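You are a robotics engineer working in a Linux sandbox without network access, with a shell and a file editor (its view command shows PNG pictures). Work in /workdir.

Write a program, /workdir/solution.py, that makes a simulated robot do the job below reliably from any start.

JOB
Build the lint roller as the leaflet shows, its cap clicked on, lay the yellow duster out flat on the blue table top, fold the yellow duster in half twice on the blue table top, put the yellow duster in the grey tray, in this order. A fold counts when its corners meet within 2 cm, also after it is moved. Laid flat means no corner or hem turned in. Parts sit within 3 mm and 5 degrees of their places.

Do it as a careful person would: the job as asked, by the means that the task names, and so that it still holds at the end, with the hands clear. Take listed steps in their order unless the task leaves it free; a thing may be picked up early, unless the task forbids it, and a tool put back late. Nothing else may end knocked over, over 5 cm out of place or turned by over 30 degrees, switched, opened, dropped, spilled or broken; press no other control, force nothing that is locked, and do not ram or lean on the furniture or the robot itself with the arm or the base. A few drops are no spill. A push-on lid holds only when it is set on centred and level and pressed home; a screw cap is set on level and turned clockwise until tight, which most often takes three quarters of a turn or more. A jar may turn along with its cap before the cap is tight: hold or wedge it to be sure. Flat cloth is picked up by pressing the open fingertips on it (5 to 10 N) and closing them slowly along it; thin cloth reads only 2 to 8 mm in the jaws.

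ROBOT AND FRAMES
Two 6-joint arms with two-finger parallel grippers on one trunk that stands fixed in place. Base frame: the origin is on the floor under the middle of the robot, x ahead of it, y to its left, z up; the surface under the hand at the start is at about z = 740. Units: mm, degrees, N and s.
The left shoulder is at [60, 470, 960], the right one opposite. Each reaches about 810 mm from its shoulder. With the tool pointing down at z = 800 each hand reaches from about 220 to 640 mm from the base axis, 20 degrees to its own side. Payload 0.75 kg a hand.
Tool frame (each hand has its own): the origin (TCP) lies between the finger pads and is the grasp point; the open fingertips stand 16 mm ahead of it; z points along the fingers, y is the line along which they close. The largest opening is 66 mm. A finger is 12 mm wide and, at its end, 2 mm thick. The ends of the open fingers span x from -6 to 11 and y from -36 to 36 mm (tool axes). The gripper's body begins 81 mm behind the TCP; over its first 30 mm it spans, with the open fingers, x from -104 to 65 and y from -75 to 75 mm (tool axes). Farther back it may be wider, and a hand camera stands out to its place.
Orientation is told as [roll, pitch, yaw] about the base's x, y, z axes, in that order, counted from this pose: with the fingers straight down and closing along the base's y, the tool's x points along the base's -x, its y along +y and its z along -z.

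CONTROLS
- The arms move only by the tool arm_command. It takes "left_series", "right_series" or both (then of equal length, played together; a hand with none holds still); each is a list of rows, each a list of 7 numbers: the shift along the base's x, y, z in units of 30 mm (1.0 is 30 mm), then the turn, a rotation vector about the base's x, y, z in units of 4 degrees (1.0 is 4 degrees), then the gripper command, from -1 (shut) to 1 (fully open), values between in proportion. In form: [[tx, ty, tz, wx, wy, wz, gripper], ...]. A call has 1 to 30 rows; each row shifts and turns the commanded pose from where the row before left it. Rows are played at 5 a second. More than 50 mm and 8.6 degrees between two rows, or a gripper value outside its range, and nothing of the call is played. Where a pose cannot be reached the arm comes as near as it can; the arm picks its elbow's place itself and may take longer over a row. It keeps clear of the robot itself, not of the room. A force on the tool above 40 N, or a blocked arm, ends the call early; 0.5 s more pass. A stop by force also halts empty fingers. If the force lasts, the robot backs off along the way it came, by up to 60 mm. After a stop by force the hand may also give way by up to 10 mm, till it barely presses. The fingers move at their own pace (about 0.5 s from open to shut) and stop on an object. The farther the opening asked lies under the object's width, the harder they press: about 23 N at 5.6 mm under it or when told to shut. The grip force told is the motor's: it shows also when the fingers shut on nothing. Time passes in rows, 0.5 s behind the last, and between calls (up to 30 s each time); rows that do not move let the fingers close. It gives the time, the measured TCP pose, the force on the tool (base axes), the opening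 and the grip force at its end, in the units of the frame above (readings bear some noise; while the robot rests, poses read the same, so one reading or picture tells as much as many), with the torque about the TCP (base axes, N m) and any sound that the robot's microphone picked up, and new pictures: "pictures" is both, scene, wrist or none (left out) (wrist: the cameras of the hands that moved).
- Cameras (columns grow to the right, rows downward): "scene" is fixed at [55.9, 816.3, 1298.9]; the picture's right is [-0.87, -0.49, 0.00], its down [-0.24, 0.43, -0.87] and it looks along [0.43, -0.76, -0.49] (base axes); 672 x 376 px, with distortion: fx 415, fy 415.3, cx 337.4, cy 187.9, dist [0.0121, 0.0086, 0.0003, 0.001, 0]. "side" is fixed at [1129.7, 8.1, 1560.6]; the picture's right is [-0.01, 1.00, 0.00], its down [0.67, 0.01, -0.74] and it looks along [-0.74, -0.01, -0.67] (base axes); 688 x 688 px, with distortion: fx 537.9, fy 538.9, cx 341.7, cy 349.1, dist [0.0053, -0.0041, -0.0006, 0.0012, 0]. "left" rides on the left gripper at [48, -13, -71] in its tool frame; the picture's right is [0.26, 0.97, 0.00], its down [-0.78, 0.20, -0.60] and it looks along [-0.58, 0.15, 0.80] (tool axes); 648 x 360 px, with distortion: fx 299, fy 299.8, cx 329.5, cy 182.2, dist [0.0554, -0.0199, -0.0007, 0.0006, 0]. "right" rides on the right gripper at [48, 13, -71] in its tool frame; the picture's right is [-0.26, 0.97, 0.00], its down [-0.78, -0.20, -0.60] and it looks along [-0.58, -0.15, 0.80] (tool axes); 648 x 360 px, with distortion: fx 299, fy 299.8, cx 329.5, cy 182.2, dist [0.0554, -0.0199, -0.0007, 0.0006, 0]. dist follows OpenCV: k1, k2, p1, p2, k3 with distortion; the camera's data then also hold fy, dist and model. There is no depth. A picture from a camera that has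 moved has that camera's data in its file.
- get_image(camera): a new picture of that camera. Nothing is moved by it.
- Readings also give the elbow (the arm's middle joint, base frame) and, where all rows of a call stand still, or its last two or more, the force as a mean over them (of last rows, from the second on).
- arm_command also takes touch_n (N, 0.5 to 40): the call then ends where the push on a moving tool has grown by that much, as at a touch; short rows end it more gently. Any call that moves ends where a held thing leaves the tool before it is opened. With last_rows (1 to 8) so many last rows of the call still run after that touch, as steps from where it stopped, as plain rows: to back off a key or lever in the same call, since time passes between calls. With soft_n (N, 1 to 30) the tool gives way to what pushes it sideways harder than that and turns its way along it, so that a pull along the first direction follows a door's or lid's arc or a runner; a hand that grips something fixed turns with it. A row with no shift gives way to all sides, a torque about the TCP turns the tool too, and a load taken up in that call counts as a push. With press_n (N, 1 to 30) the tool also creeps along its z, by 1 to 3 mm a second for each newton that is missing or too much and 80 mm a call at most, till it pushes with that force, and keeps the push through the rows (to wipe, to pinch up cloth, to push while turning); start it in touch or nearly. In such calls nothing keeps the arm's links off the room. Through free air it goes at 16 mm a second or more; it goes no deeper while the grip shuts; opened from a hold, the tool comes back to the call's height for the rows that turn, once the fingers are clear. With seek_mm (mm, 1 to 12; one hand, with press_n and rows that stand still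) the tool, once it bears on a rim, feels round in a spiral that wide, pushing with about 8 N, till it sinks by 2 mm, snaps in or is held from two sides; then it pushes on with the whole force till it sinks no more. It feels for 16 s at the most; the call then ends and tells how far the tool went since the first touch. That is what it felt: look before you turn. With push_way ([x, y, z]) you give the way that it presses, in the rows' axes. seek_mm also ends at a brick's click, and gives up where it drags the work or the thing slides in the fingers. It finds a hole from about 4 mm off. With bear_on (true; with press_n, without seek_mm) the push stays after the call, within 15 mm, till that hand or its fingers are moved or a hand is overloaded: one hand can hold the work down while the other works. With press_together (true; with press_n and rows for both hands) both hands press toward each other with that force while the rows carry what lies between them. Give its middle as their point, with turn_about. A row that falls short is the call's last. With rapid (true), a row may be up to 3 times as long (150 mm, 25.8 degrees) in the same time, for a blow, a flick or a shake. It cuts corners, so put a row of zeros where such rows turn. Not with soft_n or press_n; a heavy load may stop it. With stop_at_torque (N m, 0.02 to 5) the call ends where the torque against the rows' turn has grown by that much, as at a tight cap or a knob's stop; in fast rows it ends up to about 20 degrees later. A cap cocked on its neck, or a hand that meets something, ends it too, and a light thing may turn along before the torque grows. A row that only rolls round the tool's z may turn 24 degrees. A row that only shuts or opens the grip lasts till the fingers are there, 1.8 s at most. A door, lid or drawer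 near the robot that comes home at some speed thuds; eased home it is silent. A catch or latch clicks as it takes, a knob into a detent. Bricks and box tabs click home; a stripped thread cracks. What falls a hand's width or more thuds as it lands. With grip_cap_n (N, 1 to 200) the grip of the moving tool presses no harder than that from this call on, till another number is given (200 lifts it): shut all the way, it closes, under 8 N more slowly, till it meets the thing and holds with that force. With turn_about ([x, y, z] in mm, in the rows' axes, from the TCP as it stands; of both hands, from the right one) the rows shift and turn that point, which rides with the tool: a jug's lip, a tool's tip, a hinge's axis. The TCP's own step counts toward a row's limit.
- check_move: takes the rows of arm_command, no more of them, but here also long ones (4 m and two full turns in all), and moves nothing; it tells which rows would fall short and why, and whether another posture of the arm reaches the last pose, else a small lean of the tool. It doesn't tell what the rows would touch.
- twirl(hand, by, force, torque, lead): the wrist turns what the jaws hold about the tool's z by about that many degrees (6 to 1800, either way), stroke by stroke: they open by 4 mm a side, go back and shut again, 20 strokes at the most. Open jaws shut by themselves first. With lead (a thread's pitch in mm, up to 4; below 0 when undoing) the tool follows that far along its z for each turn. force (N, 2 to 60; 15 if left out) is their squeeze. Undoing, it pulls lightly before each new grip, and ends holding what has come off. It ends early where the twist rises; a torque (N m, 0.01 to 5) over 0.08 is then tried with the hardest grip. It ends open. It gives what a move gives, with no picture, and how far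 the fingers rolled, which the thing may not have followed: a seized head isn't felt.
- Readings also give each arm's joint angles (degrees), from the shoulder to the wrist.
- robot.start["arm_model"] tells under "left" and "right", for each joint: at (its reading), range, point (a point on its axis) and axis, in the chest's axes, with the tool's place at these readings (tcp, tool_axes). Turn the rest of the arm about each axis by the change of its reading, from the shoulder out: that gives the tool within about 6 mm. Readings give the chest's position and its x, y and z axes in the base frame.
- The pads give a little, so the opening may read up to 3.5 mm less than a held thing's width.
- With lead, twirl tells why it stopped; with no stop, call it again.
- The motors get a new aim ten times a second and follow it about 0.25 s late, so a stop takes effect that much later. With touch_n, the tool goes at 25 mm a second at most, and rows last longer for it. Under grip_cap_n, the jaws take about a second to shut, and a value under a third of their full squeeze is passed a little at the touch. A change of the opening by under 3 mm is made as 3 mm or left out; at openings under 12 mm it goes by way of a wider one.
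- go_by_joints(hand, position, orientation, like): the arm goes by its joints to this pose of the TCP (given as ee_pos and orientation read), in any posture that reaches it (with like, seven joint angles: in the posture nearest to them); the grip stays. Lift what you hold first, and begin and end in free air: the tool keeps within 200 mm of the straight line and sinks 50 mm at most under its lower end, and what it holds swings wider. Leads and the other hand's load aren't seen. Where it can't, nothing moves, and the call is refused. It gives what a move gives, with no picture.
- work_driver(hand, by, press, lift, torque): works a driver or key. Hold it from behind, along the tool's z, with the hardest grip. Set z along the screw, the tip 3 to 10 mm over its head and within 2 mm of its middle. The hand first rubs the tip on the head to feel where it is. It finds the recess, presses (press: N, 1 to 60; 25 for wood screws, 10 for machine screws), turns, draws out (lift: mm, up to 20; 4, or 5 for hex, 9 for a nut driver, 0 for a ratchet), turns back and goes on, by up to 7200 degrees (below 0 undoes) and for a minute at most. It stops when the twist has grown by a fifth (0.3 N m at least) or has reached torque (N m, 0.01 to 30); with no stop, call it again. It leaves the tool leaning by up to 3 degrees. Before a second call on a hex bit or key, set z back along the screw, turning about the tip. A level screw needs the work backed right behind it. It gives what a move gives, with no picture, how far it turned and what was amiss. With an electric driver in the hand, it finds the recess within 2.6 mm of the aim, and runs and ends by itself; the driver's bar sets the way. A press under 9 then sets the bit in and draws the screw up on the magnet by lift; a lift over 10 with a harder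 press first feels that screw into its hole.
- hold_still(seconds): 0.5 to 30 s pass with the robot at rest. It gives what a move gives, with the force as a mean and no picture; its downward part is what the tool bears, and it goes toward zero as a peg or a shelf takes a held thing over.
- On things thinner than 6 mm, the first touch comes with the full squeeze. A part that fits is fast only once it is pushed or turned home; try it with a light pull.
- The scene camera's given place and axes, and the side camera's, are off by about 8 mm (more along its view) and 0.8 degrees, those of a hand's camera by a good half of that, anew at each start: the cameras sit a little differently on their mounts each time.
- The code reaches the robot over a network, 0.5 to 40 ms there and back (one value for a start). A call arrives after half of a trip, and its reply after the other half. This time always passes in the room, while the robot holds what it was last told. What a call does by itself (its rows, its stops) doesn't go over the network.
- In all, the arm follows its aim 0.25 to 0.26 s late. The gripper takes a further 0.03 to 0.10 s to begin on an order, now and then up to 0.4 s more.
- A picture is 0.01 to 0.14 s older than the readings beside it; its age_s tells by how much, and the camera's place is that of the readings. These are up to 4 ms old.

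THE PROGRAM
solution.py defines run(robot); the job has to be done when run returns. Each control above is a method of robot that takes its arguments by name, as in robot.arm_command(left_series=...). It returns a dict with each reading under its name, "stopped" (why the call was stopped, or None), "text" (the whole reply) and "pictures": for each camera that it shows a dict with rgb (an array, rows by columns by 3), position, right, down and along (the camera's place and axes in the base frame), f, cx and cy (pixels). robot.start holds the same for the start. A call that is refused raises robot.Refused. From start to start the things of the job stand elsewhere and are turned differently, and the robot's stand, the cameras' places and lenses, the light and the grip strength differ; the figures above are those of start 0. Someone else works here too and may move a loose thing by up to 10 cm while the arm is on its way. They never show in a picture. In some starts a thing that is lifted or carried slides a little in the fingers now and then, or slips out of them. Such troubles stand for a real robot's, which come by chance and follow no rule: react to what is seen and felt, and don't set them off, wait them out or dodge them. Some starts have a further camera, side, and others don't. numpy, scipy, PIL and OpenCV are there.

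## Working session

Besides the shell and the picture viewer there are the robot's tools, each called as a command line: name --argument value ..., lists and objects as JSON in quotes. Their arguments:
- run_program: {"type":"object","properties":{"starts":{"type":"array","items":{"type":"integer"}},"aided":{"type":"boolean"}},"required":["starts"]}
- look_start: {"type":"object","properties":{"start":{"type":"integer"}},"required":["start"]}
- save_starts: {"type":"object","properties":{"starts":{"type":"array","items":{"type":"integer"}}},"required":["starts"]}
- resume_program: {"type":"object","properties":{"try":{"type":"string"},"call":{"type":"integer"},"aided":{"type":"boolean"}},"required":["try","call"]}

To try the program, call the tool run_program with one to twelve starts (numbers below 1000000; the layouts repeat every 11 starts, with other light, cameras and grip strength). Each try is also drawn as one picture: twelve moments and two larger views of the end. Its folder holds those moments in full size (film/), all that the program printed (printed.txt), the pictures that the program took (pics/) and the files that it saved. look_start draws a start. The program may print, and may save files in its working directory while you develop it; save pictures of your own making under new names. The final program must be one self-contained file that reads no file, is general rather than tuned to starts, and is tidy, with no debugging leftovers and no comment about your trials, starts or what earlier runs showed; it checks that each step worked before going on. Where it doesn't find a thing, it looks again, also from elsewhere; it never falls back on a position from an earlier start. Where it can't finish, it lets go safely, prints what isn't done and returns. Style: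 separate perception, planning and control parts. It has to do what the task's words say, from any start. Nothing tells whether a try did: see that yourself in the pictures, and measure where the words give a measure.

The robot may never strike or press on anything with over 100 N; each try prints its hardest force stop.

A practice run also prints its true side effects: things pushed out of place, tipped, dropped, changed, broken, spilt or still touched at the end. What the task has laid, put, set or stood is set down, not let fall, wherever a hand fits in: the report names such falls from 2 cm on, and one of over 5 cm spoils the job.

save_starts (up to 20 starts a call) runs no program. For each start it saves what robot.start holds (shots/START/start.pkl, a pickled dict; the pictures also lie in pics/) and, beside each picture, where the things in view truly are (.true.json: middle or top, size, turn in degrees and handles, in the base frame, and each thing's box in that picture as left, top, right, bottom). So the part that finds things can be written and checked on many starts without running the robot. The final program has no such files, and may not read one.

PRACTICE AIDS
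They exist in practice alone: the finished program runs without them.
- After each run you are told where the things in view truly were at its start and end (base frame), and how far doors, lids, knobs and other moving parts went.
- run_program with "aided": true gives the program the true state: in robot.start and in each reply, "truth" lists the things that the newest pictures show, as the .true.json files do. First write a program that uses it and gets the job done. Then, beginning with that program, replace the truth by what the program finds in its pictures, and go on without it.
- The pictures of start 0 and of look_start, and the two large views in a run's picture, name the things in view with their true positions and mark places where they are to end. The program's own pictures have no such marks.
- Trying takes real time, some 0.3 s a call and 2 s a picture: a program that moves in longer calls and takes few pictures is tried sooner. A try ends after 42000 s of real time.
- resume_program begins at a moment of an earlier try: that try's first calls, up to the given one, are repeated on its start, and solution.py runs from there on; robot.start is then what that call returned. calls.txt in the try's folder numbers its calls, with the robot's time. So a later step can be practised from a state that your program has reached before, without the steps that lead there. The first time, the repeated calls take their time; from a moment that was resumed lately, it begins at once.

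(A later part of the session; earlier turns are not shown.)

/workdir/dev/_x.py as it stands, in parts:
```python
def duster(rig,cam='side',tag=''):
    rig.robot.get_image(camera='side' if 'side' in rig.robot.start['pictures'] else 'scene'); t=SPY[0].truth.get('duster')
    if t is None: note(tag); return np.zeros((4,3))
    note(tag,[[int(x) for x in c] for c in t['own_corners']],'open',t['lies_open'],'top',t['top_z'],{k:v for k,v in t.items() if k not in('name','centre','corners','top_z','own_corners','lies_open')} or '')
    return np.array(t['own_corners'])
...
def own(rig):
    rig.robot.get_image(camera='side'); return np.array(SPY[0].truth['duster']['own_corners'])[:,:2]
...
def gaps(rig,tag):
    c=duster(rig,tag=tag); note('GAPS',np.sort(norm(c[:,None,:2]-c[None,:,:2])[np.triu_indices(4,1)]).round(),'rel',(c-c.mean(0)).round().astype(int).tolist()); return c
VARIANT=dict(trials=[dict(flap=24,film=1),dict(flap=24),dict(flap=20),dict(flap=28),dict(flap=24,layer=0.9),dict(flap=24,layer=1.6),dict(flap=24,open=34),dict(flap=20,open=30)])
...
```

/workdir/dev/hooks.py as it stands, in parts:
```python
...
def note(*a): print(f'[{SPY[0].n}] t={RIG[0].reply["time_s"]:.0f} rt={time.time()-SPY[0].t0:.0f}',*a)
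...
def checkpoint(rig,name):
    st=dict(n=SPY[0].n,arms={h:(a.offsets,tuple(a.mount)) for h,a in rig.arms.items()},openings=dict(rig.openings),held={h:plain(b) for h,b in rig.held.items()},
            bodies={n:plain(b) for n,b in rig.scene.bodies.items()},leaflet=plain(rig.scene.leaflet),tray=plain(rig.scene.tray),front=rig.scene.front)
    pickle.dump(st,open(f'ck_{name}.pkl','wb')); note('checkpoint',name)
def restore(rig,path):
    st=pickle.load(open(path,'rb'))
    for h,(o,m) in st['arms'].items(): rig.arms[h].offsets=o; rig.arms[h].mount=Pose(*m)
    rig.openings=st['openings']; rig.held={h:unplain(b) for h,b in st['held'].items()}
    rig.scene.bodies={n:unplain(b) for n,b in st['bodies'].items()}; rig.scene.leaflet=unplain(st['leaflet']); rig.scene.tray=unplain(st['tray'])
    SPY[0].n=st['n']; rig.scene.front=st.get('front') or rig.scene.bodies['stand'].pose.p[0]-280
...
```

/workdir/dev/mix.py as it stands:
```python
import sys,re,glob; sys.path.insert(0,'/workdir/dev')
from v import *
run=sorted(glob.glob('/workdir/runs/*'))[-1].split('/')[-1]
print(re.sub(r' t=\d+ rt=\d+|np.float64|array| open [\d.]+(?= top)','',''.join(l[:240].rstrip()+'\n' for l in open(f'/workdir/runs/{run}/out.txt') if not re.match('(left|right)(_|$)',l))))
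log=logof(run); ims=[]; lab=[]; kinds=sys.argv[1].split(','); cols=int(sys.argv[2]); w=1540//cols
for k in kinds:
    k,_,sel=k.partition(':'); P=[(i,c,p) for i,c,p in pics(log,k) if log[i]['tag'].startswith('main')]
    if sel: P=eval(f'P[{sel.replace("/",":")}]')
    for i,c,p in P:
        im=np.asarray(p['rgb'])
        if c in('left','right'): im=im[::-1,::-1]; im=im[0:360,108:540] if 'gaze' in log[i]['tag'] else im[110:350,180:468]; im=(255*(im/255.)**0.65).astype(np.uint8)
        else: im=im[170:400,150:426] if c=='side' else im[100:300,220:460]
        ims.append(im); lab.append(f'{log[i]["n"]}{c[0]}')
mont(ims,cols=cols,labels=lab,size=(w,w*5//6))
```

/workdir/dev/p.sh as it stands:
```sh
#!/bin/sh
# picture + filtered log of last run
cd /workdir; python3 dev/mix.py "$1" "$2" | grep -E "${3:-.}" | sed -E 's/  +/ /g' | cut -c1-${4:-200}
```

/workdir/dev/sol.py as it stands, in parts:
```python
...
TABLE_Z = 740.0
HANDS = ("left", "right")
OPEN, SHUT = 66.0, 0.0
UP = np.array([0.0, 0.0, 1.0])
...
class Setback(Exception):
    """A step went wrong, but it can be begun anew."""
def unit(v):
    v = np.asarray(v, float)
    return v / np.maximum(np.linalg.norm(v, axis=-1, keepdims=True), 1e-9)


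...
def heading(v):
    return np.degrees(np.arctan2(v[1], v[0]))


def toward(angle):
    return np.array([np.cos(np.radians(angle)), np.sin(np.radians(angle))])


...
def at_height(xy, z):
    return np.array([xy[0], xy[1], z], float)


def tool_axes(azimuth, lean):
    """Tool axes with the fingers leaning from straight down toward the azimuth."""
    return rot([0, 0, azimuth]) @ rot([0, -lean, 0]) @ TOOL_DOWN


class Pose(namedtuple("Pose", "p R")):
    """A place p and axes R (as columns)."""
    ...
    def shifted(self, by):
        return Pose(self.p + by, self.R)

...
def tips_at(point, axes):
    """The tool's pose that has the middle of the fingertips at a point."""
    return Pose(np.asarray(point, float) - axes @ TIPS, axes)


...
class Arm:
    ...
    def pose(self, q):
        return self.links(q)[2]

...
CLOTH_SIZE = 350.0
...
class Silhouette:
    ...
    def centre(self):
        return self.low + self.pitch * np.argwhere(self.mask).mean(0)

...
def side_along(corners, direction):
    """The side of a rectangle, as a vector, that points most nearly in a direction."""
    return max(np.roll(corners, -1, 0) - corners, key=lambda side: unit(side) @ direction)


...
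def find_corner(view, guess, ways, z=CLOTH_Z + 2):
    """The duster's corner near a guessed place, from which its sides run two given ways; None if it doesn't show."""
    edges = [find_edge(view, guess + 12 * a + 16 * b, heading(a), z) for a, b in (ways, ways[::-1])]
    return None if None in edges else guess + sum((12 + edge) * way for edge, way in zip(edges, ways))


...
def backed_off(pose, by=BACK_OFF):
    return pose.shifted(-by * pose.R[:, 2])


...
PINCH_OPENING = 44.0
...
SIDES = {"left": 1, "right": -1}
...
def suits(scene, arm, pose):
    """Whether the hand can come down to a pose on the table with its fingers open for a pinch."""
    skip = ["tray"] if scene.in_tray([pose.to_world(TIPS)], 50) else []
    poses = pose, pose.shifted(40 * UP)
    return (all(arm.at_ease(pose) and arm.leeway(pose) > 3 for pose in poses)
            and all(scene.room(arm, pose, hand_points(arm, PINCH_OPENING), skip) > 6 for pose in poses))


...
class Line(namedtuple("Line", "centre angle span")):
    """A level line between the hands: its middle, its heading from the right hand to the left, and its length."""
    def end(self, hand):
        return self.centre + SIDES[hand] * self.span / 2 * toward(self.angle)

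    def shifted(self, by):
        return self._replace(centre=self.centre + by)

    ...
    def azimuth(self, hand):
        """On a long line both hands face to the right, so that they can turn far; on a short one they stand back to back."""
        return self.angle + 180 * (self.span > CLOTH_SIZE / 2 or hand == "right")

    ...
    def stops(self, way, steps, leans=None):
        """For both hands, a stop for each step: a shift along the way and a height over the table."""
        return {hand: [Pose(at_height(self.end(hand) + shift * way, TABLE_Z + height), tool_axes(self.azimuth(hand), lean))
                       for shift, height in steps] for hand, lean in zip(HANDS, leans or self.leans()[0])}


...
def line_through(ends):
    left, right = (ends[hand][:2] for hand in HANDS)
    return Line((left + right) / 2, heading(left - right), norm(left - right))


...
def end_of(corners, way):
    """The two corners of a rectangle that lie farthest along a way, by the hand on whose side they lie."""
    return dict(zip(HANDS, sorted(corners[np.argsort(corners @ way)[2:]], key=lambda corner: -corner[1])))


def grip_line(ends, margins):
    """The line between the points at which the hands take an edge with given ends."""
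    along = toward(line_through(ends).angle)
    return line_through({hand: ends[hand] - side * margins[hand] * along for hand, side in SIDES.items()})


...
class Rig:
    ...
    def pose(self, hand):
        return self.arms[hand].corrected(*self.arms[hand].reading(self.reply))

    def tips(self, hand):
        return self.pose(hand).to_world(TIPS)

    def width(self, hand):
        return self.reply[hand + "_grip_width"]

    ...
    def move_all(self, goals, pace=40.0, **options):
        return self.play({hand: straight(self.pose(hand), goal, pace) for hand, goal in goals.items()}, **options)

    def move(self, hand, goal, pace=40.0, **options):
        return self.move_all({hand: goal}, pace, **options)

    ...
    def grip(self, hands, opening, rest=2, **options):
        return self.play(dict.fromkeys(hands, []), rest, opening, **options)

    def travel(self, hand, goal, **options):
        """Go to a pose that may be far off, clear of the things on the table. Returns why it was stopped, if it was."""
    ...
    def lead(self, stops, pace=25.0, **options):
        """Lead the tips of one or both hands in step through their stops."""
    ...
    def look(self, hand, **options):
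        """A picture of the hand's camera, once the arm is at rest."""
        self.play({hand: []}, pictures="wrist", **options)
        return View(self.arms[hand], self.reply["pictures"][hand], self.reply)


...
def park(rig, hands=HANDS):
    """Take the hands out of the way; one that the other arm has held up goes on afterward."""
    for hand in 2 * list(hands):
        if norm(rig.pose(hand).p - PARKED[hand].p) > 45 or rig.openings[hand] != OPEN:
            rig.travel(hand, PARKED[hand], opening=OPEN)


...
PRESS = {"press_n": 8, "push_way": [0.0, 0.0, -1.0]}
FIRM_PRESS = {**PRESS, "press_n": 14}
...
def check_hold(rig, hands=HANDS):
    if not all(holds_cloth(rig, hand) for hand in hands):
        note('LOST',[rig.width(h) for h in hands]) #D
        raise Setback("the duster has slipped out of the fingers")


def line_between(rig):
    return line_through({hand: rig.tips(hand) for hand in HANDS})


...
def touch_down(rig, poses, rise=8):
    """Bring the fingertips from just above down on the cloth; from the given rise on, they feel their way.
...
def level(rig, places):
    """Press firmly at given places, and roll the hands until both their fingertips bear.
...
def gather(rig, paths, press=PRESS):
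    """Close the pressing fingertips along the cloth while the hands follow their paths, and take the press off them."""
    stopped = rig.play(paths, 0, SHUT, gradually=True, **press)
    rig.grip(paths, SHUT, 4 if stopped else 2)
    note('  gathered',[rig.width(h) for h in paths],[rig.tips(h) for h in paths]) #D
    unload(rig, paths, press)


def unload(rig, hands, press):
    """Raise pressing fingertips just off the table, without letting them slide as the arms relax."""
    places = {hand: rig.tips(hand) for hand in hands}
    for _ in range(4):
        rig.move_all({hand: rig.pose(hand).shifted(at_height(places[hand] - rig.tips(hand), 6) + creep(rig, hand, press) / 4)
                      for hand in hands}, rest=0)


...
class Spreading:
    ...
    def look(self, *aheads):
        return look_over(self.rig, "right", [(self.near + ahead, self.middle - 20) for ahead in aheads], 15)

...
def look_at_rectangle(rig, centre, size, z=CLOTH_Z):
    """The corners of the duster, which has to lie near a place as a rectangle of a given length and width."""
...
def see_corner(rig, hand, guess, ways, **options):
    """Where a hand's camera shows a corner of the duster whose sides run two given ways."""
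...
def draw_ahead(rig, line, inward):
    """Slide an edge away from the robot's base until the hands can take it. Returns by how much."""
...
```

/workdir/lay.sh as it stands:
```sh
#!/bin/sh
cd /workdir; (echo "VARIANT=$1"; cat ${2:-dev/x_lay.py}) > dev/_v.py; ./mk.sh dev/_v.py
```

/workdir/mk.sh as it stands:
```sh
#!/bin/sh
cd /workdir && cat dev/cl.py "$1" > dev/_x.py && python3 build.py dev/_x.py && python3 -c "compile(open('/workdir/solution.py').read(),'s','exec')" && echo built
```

```bash
cd /workdir; dev/p.sh left:1/ 8 'RESULT|TRIAL|part|SET|stop|restored|Error'
```

```text
[812] TRIAL {'flap': 24, 'margin': 14, 'open': 44, 'press': 14, 'layer': 1.2, 'film': 1}
[839] part 22.8 [[-7, -16, -2], [-2, -9, 8]] 0.41
 [840] main/play stop: stopped in row 4 (left hand): the held thing left the tool; the commanded pose is now the measured one | sound: None
[841] part 14.9 [[-4, -15, -5], [3, -9, 11]] 0.0
[843] part 7.3 [[0, -15, -4], [3, -10, 11]] 0.06
[853] RESULT [22.8, 11.6] before [[4, -17, -2], [8, -9, 8]] moved [19. 9.] w 1.7 [[-1, -23, -6], [1, -9, 11]] lifted 1.7 [[-7, -21, -17], [1, -9, 11]]
[858] restored [[269, 38, 742], [619, 32, 742], [618, 34, 743], [270, 32, 755]] top 755.0
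[858] TRIAL {'flap': 24, 'margin': 14, 'open': 44, 'press': 14, 'layer': 1.2, 'film': 0}
[893] RESULT [24.1, 9.9] before [[5, -15, -2], [8, -10, 11]] moved [21. 11.] w 1.7 [[-14, -15, -8], [0, -1, 17]] lifted 1.7 [[-14, -19, -17], [2, -1, 17]]
[898] restored [[259, 36, 742], [605, 53, 742], [603, 54, 743], [257, 28, 759]] top 759.0
[898] TRIAL {'flap': 20, 'margin': 14, 'open': 44, 'press': 14, 'layer': 1.2, 'film': 0}
 [926] main/gather/play stop: stopped in row 16 (left hand): the held thing left the tool; the commanded pose is now the measured one | sound: None
[935] RESULT [22.4, 11.6] before [[11, -16, -3], [6, -11, 10]] moved [7. 8.] w 1.3 [[-9, -24, -22], [1, -11, 12]] lifted 1.3 [[-2, -28, -29], [3, -10, 12]]
[940] restored [[266, 36, 743], [612, 60, 743], [606, 64, 743], [260, 22, 758]] top 758.0
[940] TRIAL {'flap': 28, 'margin': 14, 'open': 44, 'press': 14, 'layer': 1.2, 'film': 0}
 [967] main/gather/play stop: stopped in row 17 (left hand): the held thing left the tool; the commanded pose is now the measured one | sound: None
[976] RESULT [23.3, 8.3] before [[8, -13, -1], [5, 0, 18]] moved [15. 10.] w 1.7 [[-15, -16, -23], [3, 7, 24]] lifted 1.7 [[-9, -20, -31], [4, 8, 24]]
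[981] restored [[251, 28, 742], [601, 72, 744], [593, 77, 742], [247, 9, 754]] top 754.0
[981] TRIAL {'flap': 24, 'margin': 14, 'open': 44, 'press': 14, 'layer': 0.9, 'film': 0}
[1021] RESULT [33.0, 12.5] before [[2, -18, 0], [-5, -1, 11]] moved [13. -4.] w 1.7 [[-5, -15, -9], [7, 8, 22]] lifted 1.7 [[-9, -16, -25], [7, 7, 23]]
[1026] restored [[261, 30, 742], [609, 89, 744], [599, 94, 742], [256, 14, 753]] top 755.0
[1026] TRIAL {'flap': 24, 'margin': 14, 'open': 44, 'press': 14, 'layer': 1.6, 'film': 0}
[1066] RESULT [31.6, 10.0] before [[3, -15, 0], [-3, 0, 13]] moved [13. -4.] w 1.7 [[-2, -16, -8], [1, 4, 13]] lifted 1.7 [[-6, -13, -23], [2, 3, 13]]
[1071] restored [[280, 34, 742], [616, 95, 744], [605, 100, 742], [276, 18, 755]] top 755.0
[1071] TRIAL {'flap': 24, 'margin': 14, 'open': 34, 'press': 14, 'layer': 1.2, 'film': 0}
 [1088] main/gather/unload/move_all/play stop: stopped in row 1 (left hand): the held thing left the tool; the commanded pose is now the measured one | sound: None
[1093] RESULT [34.1, 10.2] before [[-2, -15, 0], [-7, 1, 15]] moved [15. 4.] w 0.0 [[-4, -17, -6], [-17, -3, 6]] lifted 0.0 [[-2, -18, -25], [-14, -4, -13]]
[1098] restored [[292, 36, 742], [612, 96, 744], [601, 101, 742], [272, 18, 751]] top 758.0
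[1098] TRIAL {'flap': 20, 'margin': 14, 'open': 30, 'press': 14, 'layer': 1.2, 'film': 0}
 [1111] main/gather/play stop: stopped in row 14 (left hand): the held thing left the tool; the commanded pose is now the measured one | sound: None
[1120] RESULT [41.8, 10.2] before [[3, -15, -2], [-22, -3, -3]] moved [1. 8.] w 0.0 [[0, -22, -21], [-18, -10, -16]] lifted 0.0 [[8, -25, -27], [-11, -13, -22]]
[1125] restored [[291, 36, 744], [612, 96, 744], [601, 101, 742], [263, 15, 750]] top 756.0
```

View /workdir/view/m.png

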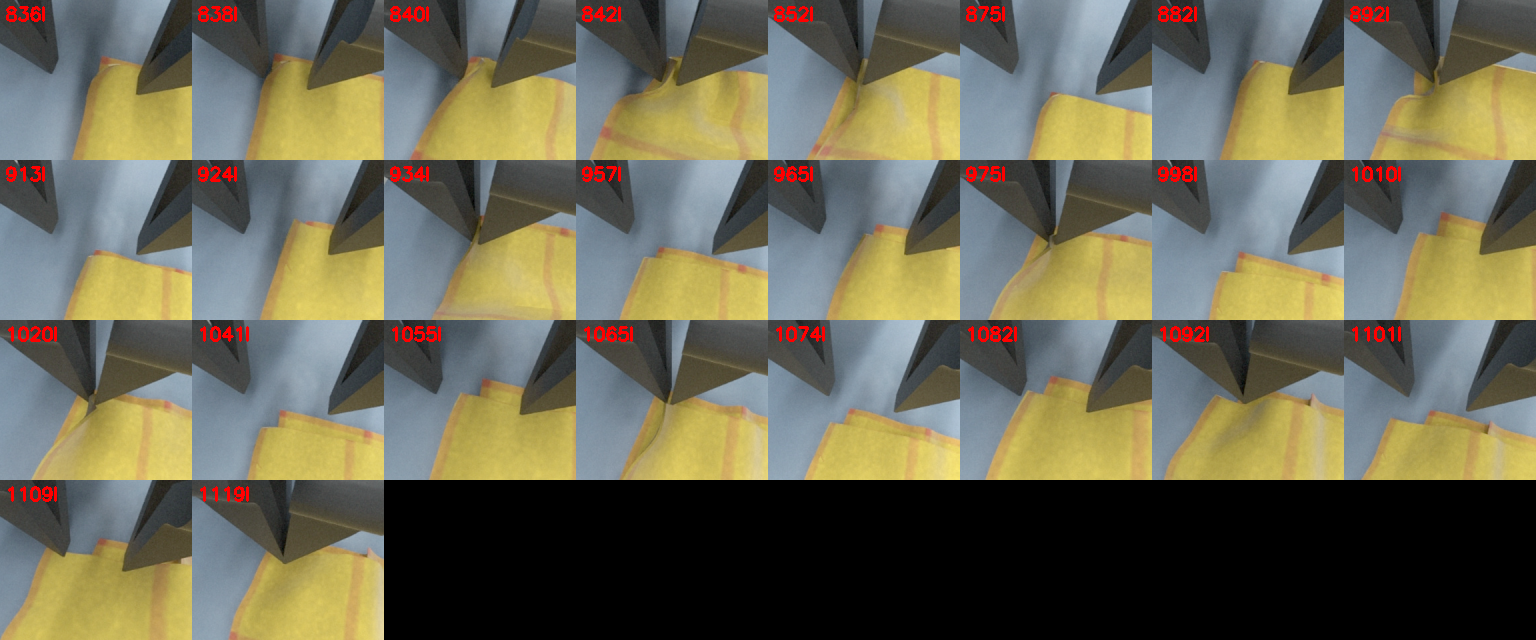

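```bash
cd /workdir; cp -r src src_bak_087; cat > dev/x_s1.py <<'E'
TAIL=5.; X0=280.
LAND2=[(-150,140),(-105,124),(-69,104),(-33,66),(-10,42),(7,26),(0,12)]
def pleat_poses(rig,line,inward):
    scene=copy(rig.scene); scene.arms={}
    for leans in line.leans():
        poses={h:tips_at(at_height(line.end(h)+(TAIL+PINCH_OPENING/2)*inward,TABLE_Z),tool_axes(line.azimuth(h),l)) for h,l in zip(HANDS,leans)}
        if all(suits(scene,rig.arms[h],poses[h]) for h in HANDS): return poses
    raise Setback('no room')
def take_end(rig,corners,margins):
    inward = unit(side_along(corners, toward(0)))
    ends = end_of(corners + draw_ahead(rig, grip_line(end_of(corners, -inward), margins), inward), -inward)
    ways = {hand: (inward, unit(line_through(ends).centre - ends[hand])) for hand in HANDS}
    plan=lambda: pleat_poses(rig, grip_line(ends, margins), inward)
    for hand in HANDS:
        rig.travel(hand, backed_off(plan()[hand], 42), opening=PINCH_OPENING)
        ends[hand] = see_corner(rig, hand, ends[hand], ways[hand])
    level(rig, touch_down(rig, plan(), 10))
    over={}
    for hand in HANDS:
        corner = see_corner(rig, hand, ends[hand], ways[hand], **FIRM_PRESS)
        over[hand] = np.array(ways[hand]) @ (rig.tips(hand)[:2] - PINCH_OPENING / 2 * inward - corner)
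    span = line_between(rig).span
    note('  overhangs',over,'span %.0f'%span); duster(rig,tag=f'pressed {rig.tips("left")}')
    gather(rig,{h:[rig.pose(h)]*12 for h in HANDS},FIRM_PRESS); check_hold(rig)
    rig.lead({h:[Pose(at_height(rig.tips(h)[:2],TABLE_Z+25),plan()[h].R)] for h in HANDS},4)
    [rig.look(h) for h in HANDS]; duster(rig,tag=f'shut {[rig.width(h) for h in HANDS]} {rig.tips("left")} {rig.tips("right")}')
    return line_between(rig)._replace(span=span),over
def drape(rig,line,over):
    y=line.centre[1]; way=toward(0); base=Line(np.array([X0,-50.]),90,line.span)
    rig.lead(line.stops(toward(line.angle-90),[(20,120),(50,260)]),14,rest=0)
    rig.lead(base.stops(way,[(20,365),(-35,365)]),14,rest=5); check_hold(rig); duster(rig,tag=f'hang {rig.tips("left")}')
    rig.lead(base.stops(way,[(-30,335),(0,308),(60,255)]),12,rest=0); duster(rig,tag='touch')
    rig.lead(base.stops(way,[(130,195),(190,140)]),12); duster(rig,tag='upright'); checkpoint(rig,'upright2')
    ends={h:base.end(h)+side*over[h][1]*toward(90) for h,side in SIDES.items()}
    return base,ends
def land(rig,line,over,ends):
    way=-toward(line.angle-90); across=toward(line.angle)
    for step in LAND2:
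        if rig.tips('left')[2]>TABLE_Z+50:
            views={h:rig.look(h) for h in HANDS}
            for h,side in SIDES.items():
                c=find_corner(views[h],ends[h],(-way,-side*across)); note('  see',h,c)
                if c is not None: ends[h]=c
        w=-toward(line_through(ends).angle-90)
        l=line_through({h:ends[h]-(over[h][0]+GAIN)*w for h in HANDS})
        goal=Line(l.end('left')-(over['left'][1]+line.span/2)*toward(l.angle),l.angle,line.span)
        rig.lead(goal.stops(w,[step]),8,rest=0); duster(rig,tag=f'landing {rig.tips("left")} {rig.tips("right")}')
    rig.lead(goal.stops(w,LAND2[-1:]),8); [rig.look(h) for h in HANDS]; gaps(rig,f'landed {rig.tips("left")} {rig.tips("right")}'); checkpoint(rig,'landed')
    rig.grip(HANDS,22,5,gradually=True); [rig.look(h) for h in HANDS]
    rig.move_all({h:rig.pose(h).shifted(50*UP) for h in HANDS},6); [rig.look(h) for h in HANDS]; park(rig); gaps(rig,'=FOLD2'); checkpoint(rig,'fold2')
def main(rig,spy):
    V=dict(ck='082_start58/ck_turned',centre=(400,-55),GAIN=3,margins=dict(left=14,right=20)); V.update(VARIANT); globals().update({k:v for k,v in V.items() if k.isupper()})
    restore(rig,f'/workdir/runs/{V["ck"]}.pkl'); centre=np.array(V['centre'])
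    try:
        corners = look_at_rectangle(rig, centre, (CLOTH_SIZE, CLOTH_SIZE / 2))
        line,over=take_end(rig,corners,V['margins'])
        line,ends=drape(rig,line,over)
        land(rig,line,over,ends)
    except Setback as e: note('SETBACK',e)
E
./lay.sh "dict(PINCH_OPENING=38.)" dev/x_s1.py
```

```text
built
```

resume_program --try "082_start58" --call 814 --aided true

```text
start 58: the program ran to its end; ended at 1344 s after 92 calls; force stops 0; side effects: none; picture: runs/088_start58/film.png
truly, at the start (base frame, mm): roller drum middle [322.0, 168.0, 784.0], turned -48.0 degrees; bearing ring middle [306.0, 338.0, 746.0], turned -147.0 degrees; fresh lint roll middle [402.0, 222.0, 790.0], turned 15.0 degrees; roller cover middle [610.0, 371.0, 802.0], turned -35.0 degrees; roller end cap middle [212.0, 192.0, 749.0], turned 137.0 degrees; yellow duster middle [517.0, -117.0, 762.0], its own corners [[605.0, -31.0, 768.0], [506.0, -91.0, 741.0], [398.0, -151.0, 741.0], [585.0, -128.0, 768.0]], 20% lying open; blue table top top [560.0, -45.0, 740.0], turned -90.0 degrees; tray top [390.0, -390.0, 744.0], turned -90.0 degrees; lint roller handle middle [490.0, 225.0, 849.0], turned -90.0 degrees
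truly, at the end (base frame, mm): roller cover middle [488.0, 224.0, 903.0], turned 15.0 degrees; yellow duster middle [348.0, -80.0, 750.0], its own corners [[426.0, -167.0, 753.0], [240.0, -66.0, 741.0], [265.0, -2.0, 741.0], [262.0, 28.0, 741.0]], 29% lying open; blue table top top [560.0, -45.0, 740.0], turned -90.0 degrees; tray top [390.0, -390.0, 744.0], turned -90.0 degrees; grey tray middle [390.0, -390.0, 755.0], turned -90.0 degrees; lint roller handle middle [489.0, 225.0, 849.0], turned -90.0 degrees
```

```bash
cd /workdir; dev/p.sh left:1/,side:3/ 6 'overh|gath|SET|shut|upright|level|see|stop|land|=|GAPS|hang|touch|Error|SHORT'
```

```text
[819] GAPS [ 0. 9. 348. 348. 352. 352.]
[847] level left -1.4:9:6 -1.7:17:6 -1.6:8:5 -1.8:18:3 -1.0:-31:2 -1.4:10:2 -1.4:9:2
[847] level right 0.6:-36:5 0.2:-22:5 -0.5:-1:5 -0.3:-9:5 -0.3:-14:2 -0.2:-15:2 -0.5:14:1
[849] overhangs {'left': ([ 2.8, 11.1]), 'right': ([ 2. , 16.9])} span 144
[852] gathered [2.0, 2.3] [([306.7, 25.2, 744.4]), ([ 292.3, -121.2, 743.4])]
[860] shut [2.0, 2.0] [305.9 28.1 757.5] [ 290.6 -121.4 763.4] [[277, 39, 747], [623, 3, 742], [623, 3, 744], [309, 39, 756]] top 772.0
[863] hang [ 244.5 20. 1101.6] [[298, -146, 922], [229, -74, 741], [251, -9, 773], [248, 29, 1099]] top 1115.0
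[865] touch [[393, -154, 812], [239, -68, 741], [266, -2, 741], [340, 34, 996]] top 1008.0
[867] upright [[433, -164, 748], [239, -68, 741], [266, -2, 741], [474, 34, 879]] top 891.0
[867] checkpoint upright2
[869] see left None
[869] see right None
[871] landing [435.2 24.7 870.2] [ 433.8 -121.7 874.9] [[433, -164, 749], [239, -68, 741], [266, -2, 741], [438, 35, 868]] top 883.0
[873] see left None
[873] see right None
[875] landing [390.9 22.1 864.8] [ 390.5 -122.1 866.7] [[433, -163, 745], [239, -68, 741], [266, -2, 741], [393, 33, 862]] top 875.0
[877] see left None
[877] see right None
[879] landing [353. 21.5 845.8] [ 355.2 -122.9 844.4] [[433, -162, 744], [239, -68, 741], [266, -2, 741], [355, 32, 844]] top 856.0
[881] see left None
[881] see right None
[883] landing [319.1 23.7 808.8] [ 317.6 -122. 807.9] [[433, -159, 741], [239, -68, 741], [266, -2, 741], [321, 34, 806]] top 818.0
[885] see left None
[885] see right None
[887] landing [298.2 20.1 787.8] [ 295.3 -121.6 784.7] [[433, -163, 755], [239, -68, 741], [266, -2, 741], [301, 31, 785]] top 797.0
[889] landing [278.2 22.6 765.2] [ 278.8 -122.2 766.6] [[427, -167, 755], [239, -68, 741], [266, -2, 743], [281, 33, 763]] top 797.0
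[891] landing [284.8 21.7 754. ] [ 286.1 -120.9 752.8] [[426, -167, 753], [239, -68, 741], [266, -2, 743], [287, 32, 752]] top 790.0
[895] landed [286.7 21.3 752.1] [ 284. -123.8 750.5] [[424, -168, 753], [239, -67, 741], [266, -2, 743], [289, 32, 750]] top 789.0
[895] GAPS [ 41. 70. 111. 211. 229. 241.] rel [[120, -117, 6], [-66, -16, -6], [-38, 49, -4], [-16, 83, 3]]
[895] checkpoint landed
[904] =FOLD2 [[426, -167, 753], [240, -66, 741], [265, -2, 741], [262, 28, 741]] top 784.0
[904] GAPS [ 30. 69. 97. 212. 231. 255.] rel [[128, -115, 9], [-58, -14, -3], [-33, 50, -3], [-36, 80, -3]]
```

View /workdir/view/m.png

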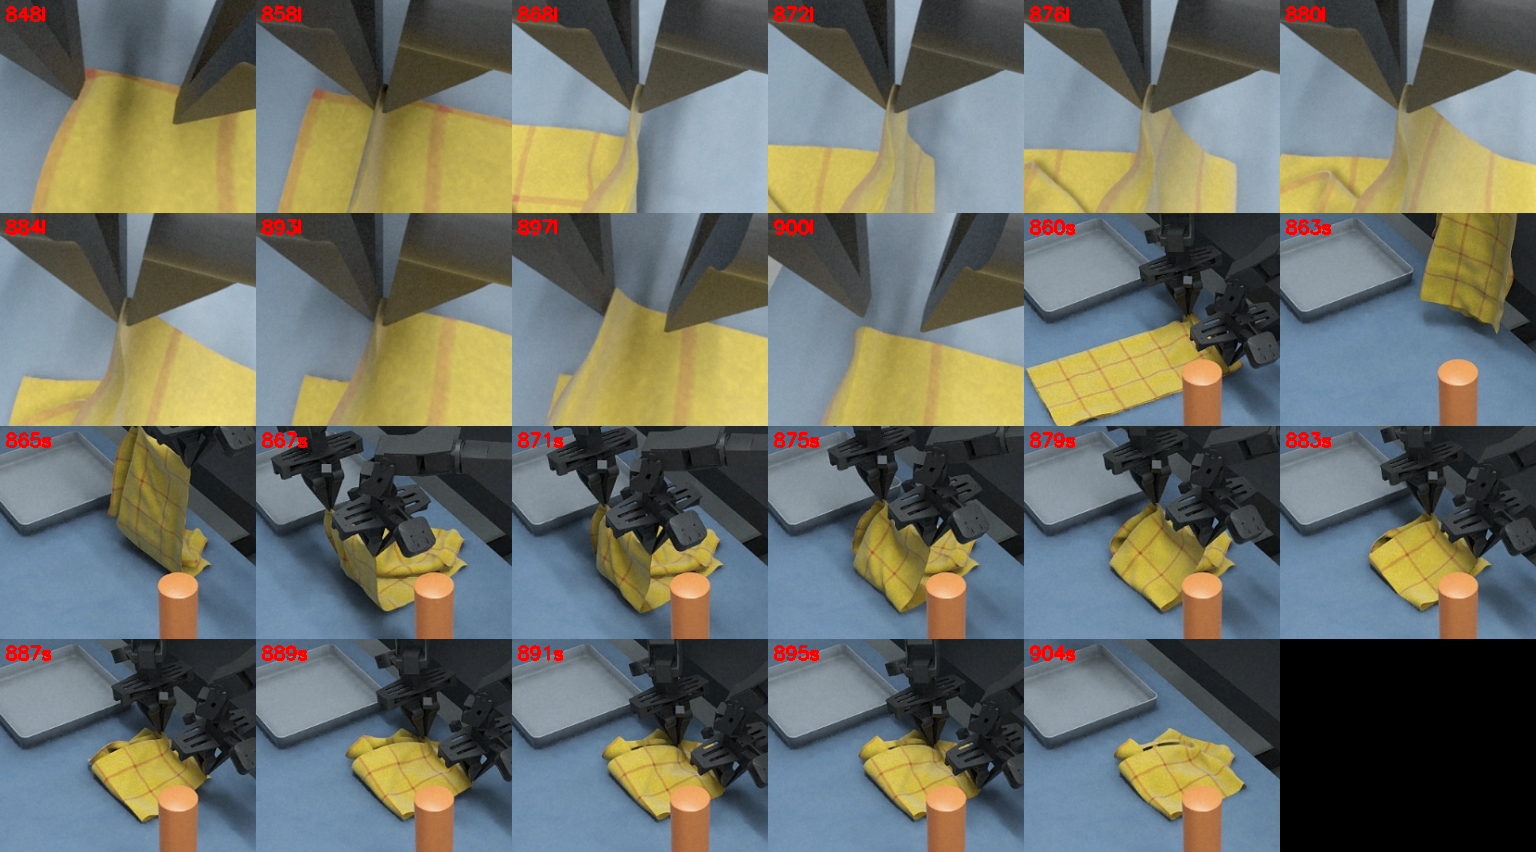

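```bash
cd /workdir; for r in runs/036_* runs/03[7-9]* runs/04* runs/05* runs/06[0-7]*; do x=$(grep -hE "  shut \[|gathered|packet|scooped" $r/out.txt | sed -E 's/^\[([0-9]+)\] t=[0-9]+ rt=[0-9]+ +/\1:/; s/\] \[.*/]/; s/array//g' | cut -c1-40 | tr '\n' ' '); [ -n "$x" ] && echo "$(basename $r) $x"; done | cut -c1-220; grep -n "def put_in_tray" -A32 src_bak_049/j_folding.py; grep -n "def plan_crease" -A16 src_bak_049/e_planning.py
```

```text
039_start58 793:scooped [[517, -43, 775], [502, 3, 7 
040_start58 780:scooped [[511, 3, 745], [516, 0, 758 
049_start58 769:shut [2.6, 2.6] 812:shut [2.3, 2.6] 
050_start58 731:shut [3.3, 2.0] 
051_start58 735:shut [2.6, 8.9] 
056_start58 809:gathered [3.6, 5.9] 810:shut [3.0, 3.3] 
059_start58 808:shut [7.3, 3.0] 810:shut [4.0, 3.0] 
062_start58 808:shut [3.6, 3.0] 810:shut [3.6, 3.0] 
063_start58 808:shut [4.0, 8.2] 
067_start58 735:gathered [2.3, 2.0] 736:shut [2.3, 2.0] 
160:def put_in_tray(rig, centre, way):
161-    """Draw the folded duster over the tray's wall, which holds its hems back until its fold is down."""
162-    locate_tray(rig)
163-    checkpoint(rig,'relaid'); note(centre,way) #D
164-    scoop(rig, centre, way)
165-    tray = rig.scene.tray
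166-    way = -tray.R[:2, 1]
167-    place = tray.p[:2] + (CLOTH_SIZE / 4 - FLAP + 17) * way
168-    lay_packet(rig, place, way, [(-290, 205), (-265, 175), (-145, 120), (-25, 60), (0, 28)])
169-    corners = look_at_rectangle(rig, tray.p[:2], (CLOTH_SIZE / 2,) * 2, TRAY_FLOOR + 8)
170-    note('INTRAY',corners-tray.p[:2]) #D
171-    if not rig.scene.in_tray(corners, 0):
172-        raise Setback("the duster doesn't lie within the tray")
173-
174-
175-# ======================================================================================
176-# The job as a whole
177-# ======================================================================================
178-
179-STEPS = ("build the lint roller", "lay the duster out flat", "fold the duster twice", "put the duster in the tray")
180-
181-
182-def do_job(rig):
183-    """Does the job, and yields from time to time how many of its steps stand done."""
184-    survey(rig)
185-    checkpoint(rig,'survey') #D
186-    build_roller(rig)
187-    for _ in range(8):
188-        yield 1
189-        try:
190-            budget() #D
191-            locate_tray(rig)
192-            centre = Spreading(rig).run()
448:def plan_crease(scene, arms, line):
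449-    """The poses in which both hands can pinch the ends of a line, or None."""
450-    scene, poses = copy(scene), {}
451-    scene.arms = {}
452-    for hand in HANDS:
453-        poses[hand] = plan_stance(scene, arms[hand], line.end(hand), line.azimuth(hand), leans_apart(line.span))
454-        if poses[hand] is None:
455-            return None
456-        scene.arms = {hand: arms[hand].capsules(poses[hand])}
457-    return poses
458-
459-
460-def middle_line(centre, side, margin):
461-    """The line between the hands that pinch a duster along one of its sides, a margin within its edges."""
462-    return Line(centre, heading(side * np.sign(side[1])), norm(side) - 2 * margin)
463-
464-
```

```bash
cd /workdir; for r in runs/036_* runs/03[7-9]* runs/04[0-9]*; do x=$(grep -hE "(pinch|shut|crease|widths|middle).*\[[0-9]\.[0-9], [0-9]\.[0-9]\]" $r/out.txt | sed -E 's/^\[([0-9]+)\] t=[0-9]+ rt=[0-9]+ +/\1:/; s/array//g' | cut -c1-50 | tr '\n' ' '); [ -n "$x" ] && echo "$(basename $r) $x"; done | cut -c1-300 | head -30; sed -n '/^def pinch_middle/,/^def put_in/p' runs/040_start58/solution.py | grep -v "^$" | head -120
```

```text
049_start58 769:shut [2.6, 2.6] [([399.6, 115.6, 742.7]), ([ 3 812:shut [2.3, 2.6] [([392.8, -19. , 746.8]), ([ 3 
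def pinch_middle(rig, line, fold):
    """Pinch both ends of the middle line, again and again until the halves on both sides are as long as wanted."""
    lead = toward(line.angle + 90)
    poses = plan_crease(rig.scene, rig.arms, line._replace(centre=line.centre - fold.lead / 2 * lead))
    if poses is None:
        raise Setback("there is no room to pinch the duster's middle")
    for attempt in range(4):
        touch_down(rig, poses)
        for h in poses: v=rig.look(h,**PRESS); note('  open',h,find_middle(v,rig.tips(h)[:2],line.inward(h)),'%.3f'%LAST[0],rig.pose(h).p-poses[h].p,rig.force(h)[2],'roll %.1f'%np.degrees(np.arcsin(rig.pose(h).R[2,1]))) #D
        gather(rig, poses)
        again = {}
        for hand, pose in poses.items():
            inward, across = toward(line.inward(hand)), toward(line.inward(hand) + 90)
            middle = find_pinched_middle(rig.look(hand), rig.tips(hand)[:2], line.inward(hand))
            note('  shut',hand,middle,(LAST[:2]*1000).round(),LAST[2:4],'want %.1f'%(fold.lead/2*lead@across),'w',rig.width(hand)) #D
            error = 0.0 if middle is None else middle - fold.lead / 2 * lead @ across
            thin = rig.width(hand) < (0.8 if fold.layers == 1 else ONE_LAYER)
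            if thin or abs(error) > 2 + fold.layers / 2 + attempt / 2:
                again[hand] = pose.shifted(at_height(0.8 * error * across + 3 * thin * inward, 0))
        if not again or attempt == 3:
            break
        rig.grip(again, SHUT, 4, **PRESS)
        rig.grip(again, (SHUT, PINCH_OPENING), 9, **PRESS)
        poses = again
    check_hold(rig)
def fold_once(rig, fold, centre, along, then):
    """Lift the duster by its middle line, so that its halves hang together, and lay it down folded.
    Returns the middle of the folded duster and the way in which its fold faces.
    """
    for _ in range(3):
        corners = look_at_rectangle(rig, centre, (CLOTH_SIZE, fold.width))
        line = hover_over(rig, middle_line(corners.mean(0), side_along(corners, along), fold.margin), fold.margin)
        if line is not None:
            break
        park(rig)
    else:
        raise Setback("the duster's edges don't show")
    laying = plan_laying(rig.scene, rig.arms, line.span, fold.turns, then)
    note('crease',line.centre,round(line.angle),round(line.span),laying and (laying[0].centre,laying[0].angle,laying[2][1][0]),round(LAST[0])) #D
    if laying is None:
        raise Setback("there is no room to fold the duster")
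    laid, way, steps = laying
    pinch_middle(rig, line, fold)
    line, (back, height) = line_between(rig)._replace(span=line.span - 3), steps[0]
    rig.lead(line.stops(way, [(0, 60), (0, height)]), 15)
    check_hold(rig)
    duster(rig,tag='lifted'); checkpoint(rig,f'lifted{fold.layers}') #D
    rig.lead(swing(line, laid._replace(centre=laid.centre + back * way), height), 20, rest=3)
    duster(rig,tag='turned') #D
    rig.lead(laid.stops(way, steps[1:]), 15)
    duster(rig,tag='folded') #D
    check_hold(rig)
    release(rig, HANDS, 20)
    park(rig)
    return laid.centre - FOLD_TRAIL * way, way
def scoop(rig, centre, way):
    """Hang the folded duster from the right hand by its last fold, which faces a given way."""
    for _ in range(4):
        corners = look_at_rectangle(rig, centre, (CLOTH_SIZE / 2,) * 2, CLOTH_Z + 6)
        ends = corners[np.argsort(corners @ way)[2:]]
        inward = max((toward(heading(ends[1] - ends[0]) + turn) for turn in (90, -90)), key=lambda v: -v @ way)
        pose = plan_scoop(rig.scene, rig.arms["right"], ends.mean(0), inward)
        if pose is None:
            break
        rig.travel("right", pose.shifted(50 * UP), opening=PINCH_OPENING)
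        rig.look('right') #D
        touch_down(rig, {"right": pose}, 16)
        rig.look('right',**PRESS); a=rig.tips('right') #D
        gather(rig, ["right"], PINCH_OPENING / 2 * inward)
        place = rig.tips("right")[:2]
        rig.look('right') #D
        rig.shift("right", 20 * UP, pace=8)
        rig.look('right'); note('scoop',ends.mean(0),a,place,'w',rig.width('right')) #D
        if 2.5 < rig.width("right") < 6.5:
            azimuth = heading(inward) - 90
            rig.lead({"right": [stop(*(place + by * inward), z, azimuth) for by, z in ((25, 830), (90, 945))]}, 20)
            check_hold(rig, ["right"])
            return
        release(rig, ["right"], 20)
    raise Setback("the folded duster can't be picked up")
def lay_packet(rig, place, way, steps):
    """Lay the hanging, folded duster down along steps that end with the fingertips at a place."""
    stops = plan_trailing(rig.arms["right"], place, way, steps)
    rig.lead({"right": stops[:1]}, 20, rest=2)
    duster(rig,tag='hangs') #D
    rig.lead({"right": stops[1:]}, 15)
    check_hold(rig, ["right"])
    release(rig, ["right"], 20)
    return place - (CLOTH_SIZE / 4 - FLAP) * way
def fold_twice(rig, centre):
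    """Returns the middle of the folded duster and the way in which its last fold faces."""
    def can_fold(scene, line, way):
        second = middle_line(line.centre - FOLD_TRAIL * way, SECOND_FOLD.width * way, SECOND_FOLD.margin)
        return all(plan_crease(scene, rig.arms, second._replace(centre=second.centre + by * way)) for by in (-8, 8))
    def can_scoop(scene, line, way):
        return all(plan_scoop(scene, rig.arms["right"], line.centre + by * way, -way) for by in (0, 35))
    centre, way = fold_once(rig, FIRST_FOLD, centre, toward(90), can_fold)
    checkpoint(rig,'fold1'); note(centre,way) #D
    centre, way = fold_once(rig, SECOND_FOLD, centre, way, can_scoop)
    checkpoint(rig,'fold2'); note(centre,way) #D
    # Laying crimps the lowest layer; hung up by its fold once more, the duster falls even.
    scoop(rig, centre, way)
    place = np.array([plan_ground(rig.scene).near + 115, rig.scene.tray.p[1] + TRAY_SIZE / 2 + 85])
    return lay_packet(rig, place, toward(-90), ramp(260)), toward(-90)
def put_in_tray(rig, centre, way):
```

```bash
cd /workdir; cat > dev/x_g6.py <<'E'
def main(rig,spy):
    global PINCH_OPENING
    V=dict(ck='082_start58/ck_turned',trials=[]); V.update(VARIANT); globals().update({k:v for k,v in V.items() if k.isupper()})
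    restore(rig,f'/workdir/runs/{V["ck"]}.pkl'); h='left'
    for T in V['trials']:
        T=dict(dict(at=100,margin=14,open=44,press=14,rows=12,level=1,lean=0,turn=0,shift=0),**T)
        PINCH_OPENING=T['open']; press={**PRESS,'press_n':T['press']}
        c=own(rig); inward=unit(c[1]-c[0]); across=toward(heading(inward)-90); end=c[0]
        pose=tips_at(at_height(end+T['at']*inward+T['margin']*across,TABLE_Z),tool_axes(heading(inward)-90+T['turn'],T['lean']))
        rig.travel(h,backed_off(pose,42),opening=PINCH_OPENING)
        places=touch_down(rig,{h:pose},10)
        if T['level']: level(rig,places)
        rig.look(h,**press); t0=rig.tips(h); c0=own(rig)
        gather(rig,{h:[rig.pose(h).shifted(at_height(k*T['shift']*T['open']/2*inward,0)) for k in np.linspace(0,1,T['rows']+1)[1:]]},press); w1=rig.width(h); t1=rig.tips(h)
        rig.lead({h:[Pose(at_height(rig.tips(h)[:2],TABLE_Z+22),pose.R)]},4)
        rig.look(h); c1=own(rig); note('RESULT',list(T.values()),'w',w1,rig.width(h),'place',(np.array([inward,across])@(t0[:2]-c0[0])).round(),'moved',(np.array([inward,across])@(t1-t0)[:2]).round(),'corners',((c1-c0)@inward).round())
        rig.lead({h:[Pose(at_height(rig.tips(h)[:2],TABLE_Z+8),pose.R)]},4)
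        rig.grip([h],SHUT,6,**PRESS); rig.grip([h],PINCH_OPENING+2,10,gradually=True,**PRESS); unload(rig,[h],PRESS)
        rig.move(h,rig.pose(h).shifted(40*UP),10); gaps(rig,'restored')
E
./lay.sh "dict(trials=[dict(at=90,open=62),dict(at=150,open=44),dict(at=210,open=62,press=8,level=0),dict(at=120,open=44,press=24),dict(at=180,open=44,rows=28),dict(at=60,open=62,margin=22),dict(at=120,open=62,press=8),dict(at=180,open=62,press=24),dict(at=90,open=44,margin=40),dict(at=150,open=44,rows=3),dict(at=42,open=62)])" dev/x_g6.py
```

```text
built
```

resume_program --try "082_start58" --call 814 --aided true

```text
start 58: the program ran to its end; ended at 1652 s after 353 calls; force stops 0; side effects: none; picture: runs/089_start58/film.png
truly, at the start (base frame, mm): roller drum middle [322.0, 168.0, 784.0], turned -48.0 degrees; bearing ring middle [306.0, 338.0, 746.0], turned -147.0 degrees; fresh lint roll middle [402.0, 222.0, 790.0], turned 15.0 degrees; roller cover middle [610.0, 371.0, 802.0], turned -35.0 degrees; roller end cap middle [212.0, 192.0, 749.0], turned 137.0 degrees; yellow duster middle [517.0, -117.0, 762.0], its own corners [[605.0, -31.0, 768.0], [506.0, -91.0, 741.0], [398.0, -151.0, 741.0], [585.0, -128.0, 768.0]], 20% lying open; blue table top top [560.0, -45.0, 740.0], turned -90.0 degrees; tray top [390.0, -390.0, 744.0], turned -90.0 degrees; lint roller handle middle [490.0, 225.0, 849.0], turned -90.0 degrees
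truly, at the end (base frame, mm): roller cover middle [488.0, 224.0, 903.0], turned 15.0 degrees; yellow duster middle [391.0, -6.0, 744.0], its own corners [[245.0, 100.0, 743.0], [551.0, 72.0, 742.0], [558.0, 69.0, 743.0], [262.0, 91.0, 757.0]], 48% lying open; blue table top top [560.0, -45.0, 740.0], turned -90.0 degrees; tray top [390.0, -390.0, 744.0], turned -90.0 degrees; lint roller handle middle [489.0, 225.0, 849.0], turned -90.0 degrees; grey tray middle [390.0, -390.0, 755.0], turned -90.0 degrees
```

```bash
cd /workdir; dev/p.sh left:1/24/2 6 'RESULT|SET|stop|GAPS|Error' 150
```

```text
[837] RESULT [90, 14, 62, 14, 12, 1, 0, 0, 0] w 9.2 9.2 place [93. 16.] moved [-3. -2.] corners [ 23. -29. -32. 24.]
[846] GAPS [ 4. 9. 319. 322. 322. 326.] rel [[-162, 11, -2], [162, -8, -2], [160, -6, -2], [-160, 2, 6]]
[868] RESULT [150, 14, 44, 14, 12, 1, 0, 0, 0] w 1.7 1.7 place [148. 15.] moved [-5. -2.] corners [ 9. -23. -24. 9.]
[877] GAPS [ 5. 10. 322. 326. 326. 330.] rel [[-164, 13, -3], [165, -10, -2], [161, -7, -2], [-161, 3, 6]]
[895] RESULT [210, 14, 62, 8, 12, 0, 0, 0, 0] w 8.9 8.9 place [211. 16.] moved [-0. 4.] corners [ 3. -20. -29. 4.]
[904] GAPS [ 11. 14. 307. 312. 321. 325.] rel [[-160, 15, -3], [164, -13, -1], [151, -7, -2], [-156, 5, 6]]
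[931] RESULT [120, 14, 44, 24, 12, 1, 0, 0, 0] w 1.7 1.7 place [117. 10.] moved [-4. 4.] corners [19. 0. 1. 22.]
[940] GAPS [ 12. 13. 304. 312. 316. 325.] rel [[-160, 17, -4], [162, -16, -2], [150, -10, -2], [-152, 8, 6]]
 [953] main/gather/play stop: stopped in row 23 (left hand): the held thing left the tool; the commanded pose is now the measured one | sound: None
[961] RESULT [180, 14, 44, 14, 28, 1, 0, 0, 0] w 2.0 2.0 place [180. 15.] moved [-1. -1.] corners [ 9. -15. -11. 25.]
[970] GAPS [ 6. 29. 270. 276. 298. 304.] rel [[-157, 13, -1], [146, -10, -2], [140, -10, -2], [-129, 7, 6]]
[994] RESULT [60, 22, 62, 14, 12, 1, 0, 0, 0] w 4.3 4.3 place [60. 21.] moved [ 0. -4.] corners [29. 4. 4. 16.]
[1003] GAPS [ 6. 34. 278. 284. 311. 317.] rel [[-165, 16, 0], [151, -12, -3], [145, -12, -3], [-132, 8, 7]]
[1029] RESULT [120, 14, 62, 8, 12, 1, 0, 0, 0] w 1.7 1.7 place [113. 14.] moved [-7. -6.] corners [11. 5. 5. 13.]
[1038] GAPS [ 6. 30. 294. 300. 323. 329.] rel [[-170, 16, 1], [158, -14, -4], [152, -13, -3], [-141, 10, 7]]
[1062] RESULT [180, 14, 62, 24, 12, 1, 0, 0, 0] w 2.0 2.0 place [179. 13.] moved [2. 1.] corners [ 22. -51. -38. 14.]
[1071] GAPS [ 8. 24. 260. 268. 282. 290.] rel [[-148, 14, 0], [133, -8, -4], [141, -10, -4], [-127, 2, 7]]
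[1095] RESULT [90, 40, 44, 14, 12, 1, 0, 0, 0] w 3.6 3.6 place [96. 37.] moved [-0. -4.] corners [12. 11. 10. 17.]
[1104] GAPS [ 9. 32. 274. 283. 304. 313.] rel [[-161, 18, -1], [142, -10, -4], [150, -14, -3], [-132, 6, 7]]
 [1121] main/gather/unload/move_all/play stop: stopped in row 1 (left hand): the held thing left the tool; the commanded pose is now the measured one 
[1125] RESULT [150, 14, 44, 14, 3, 1, 0, 0, 0] w 0.0 0.0 place [149. 13.] moved [-2. -2.] corners [0. 0. 0. 0.]
[1134] GAPS [ 9. 32. 274. 283. 304. 313.] rel [[-161, 18, -1], [142, -10, -4], [150, -14, -3], [-132, 6, 7]]
[1156] RESULT [42, 14, 62, 14, 12, 1, 0, 0, 0] w 2.3 2.3 place [40. 11.] moved [3. 0.] corners [32. 2. 1. 13.]
[1165] GAPS [ 8. 19. 290. 297. 307. 315.] rel [[-159, 17, -3], [147, -11, -4], [154, -14, -3], [-142, 8, 11]]
```

View /workdir/view/m.png

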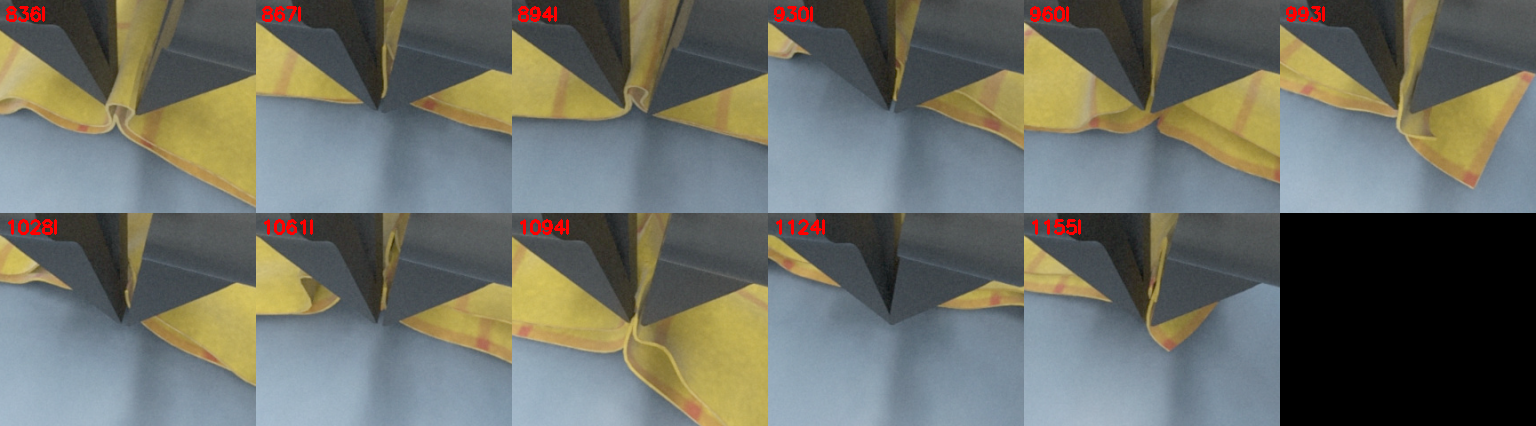

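```bash
cd /workdir; ./lay.sh "dict(PINCH_OPENING=50.,TAIL=14.,X0=268.,margins=dict(left=27,right=24),LAND2=[(-150,140),(-105,124),(-69,104),(-33,70),(-6,48),(12,30),(0,12)])" dev/x_s1.py
```

```text
built
```

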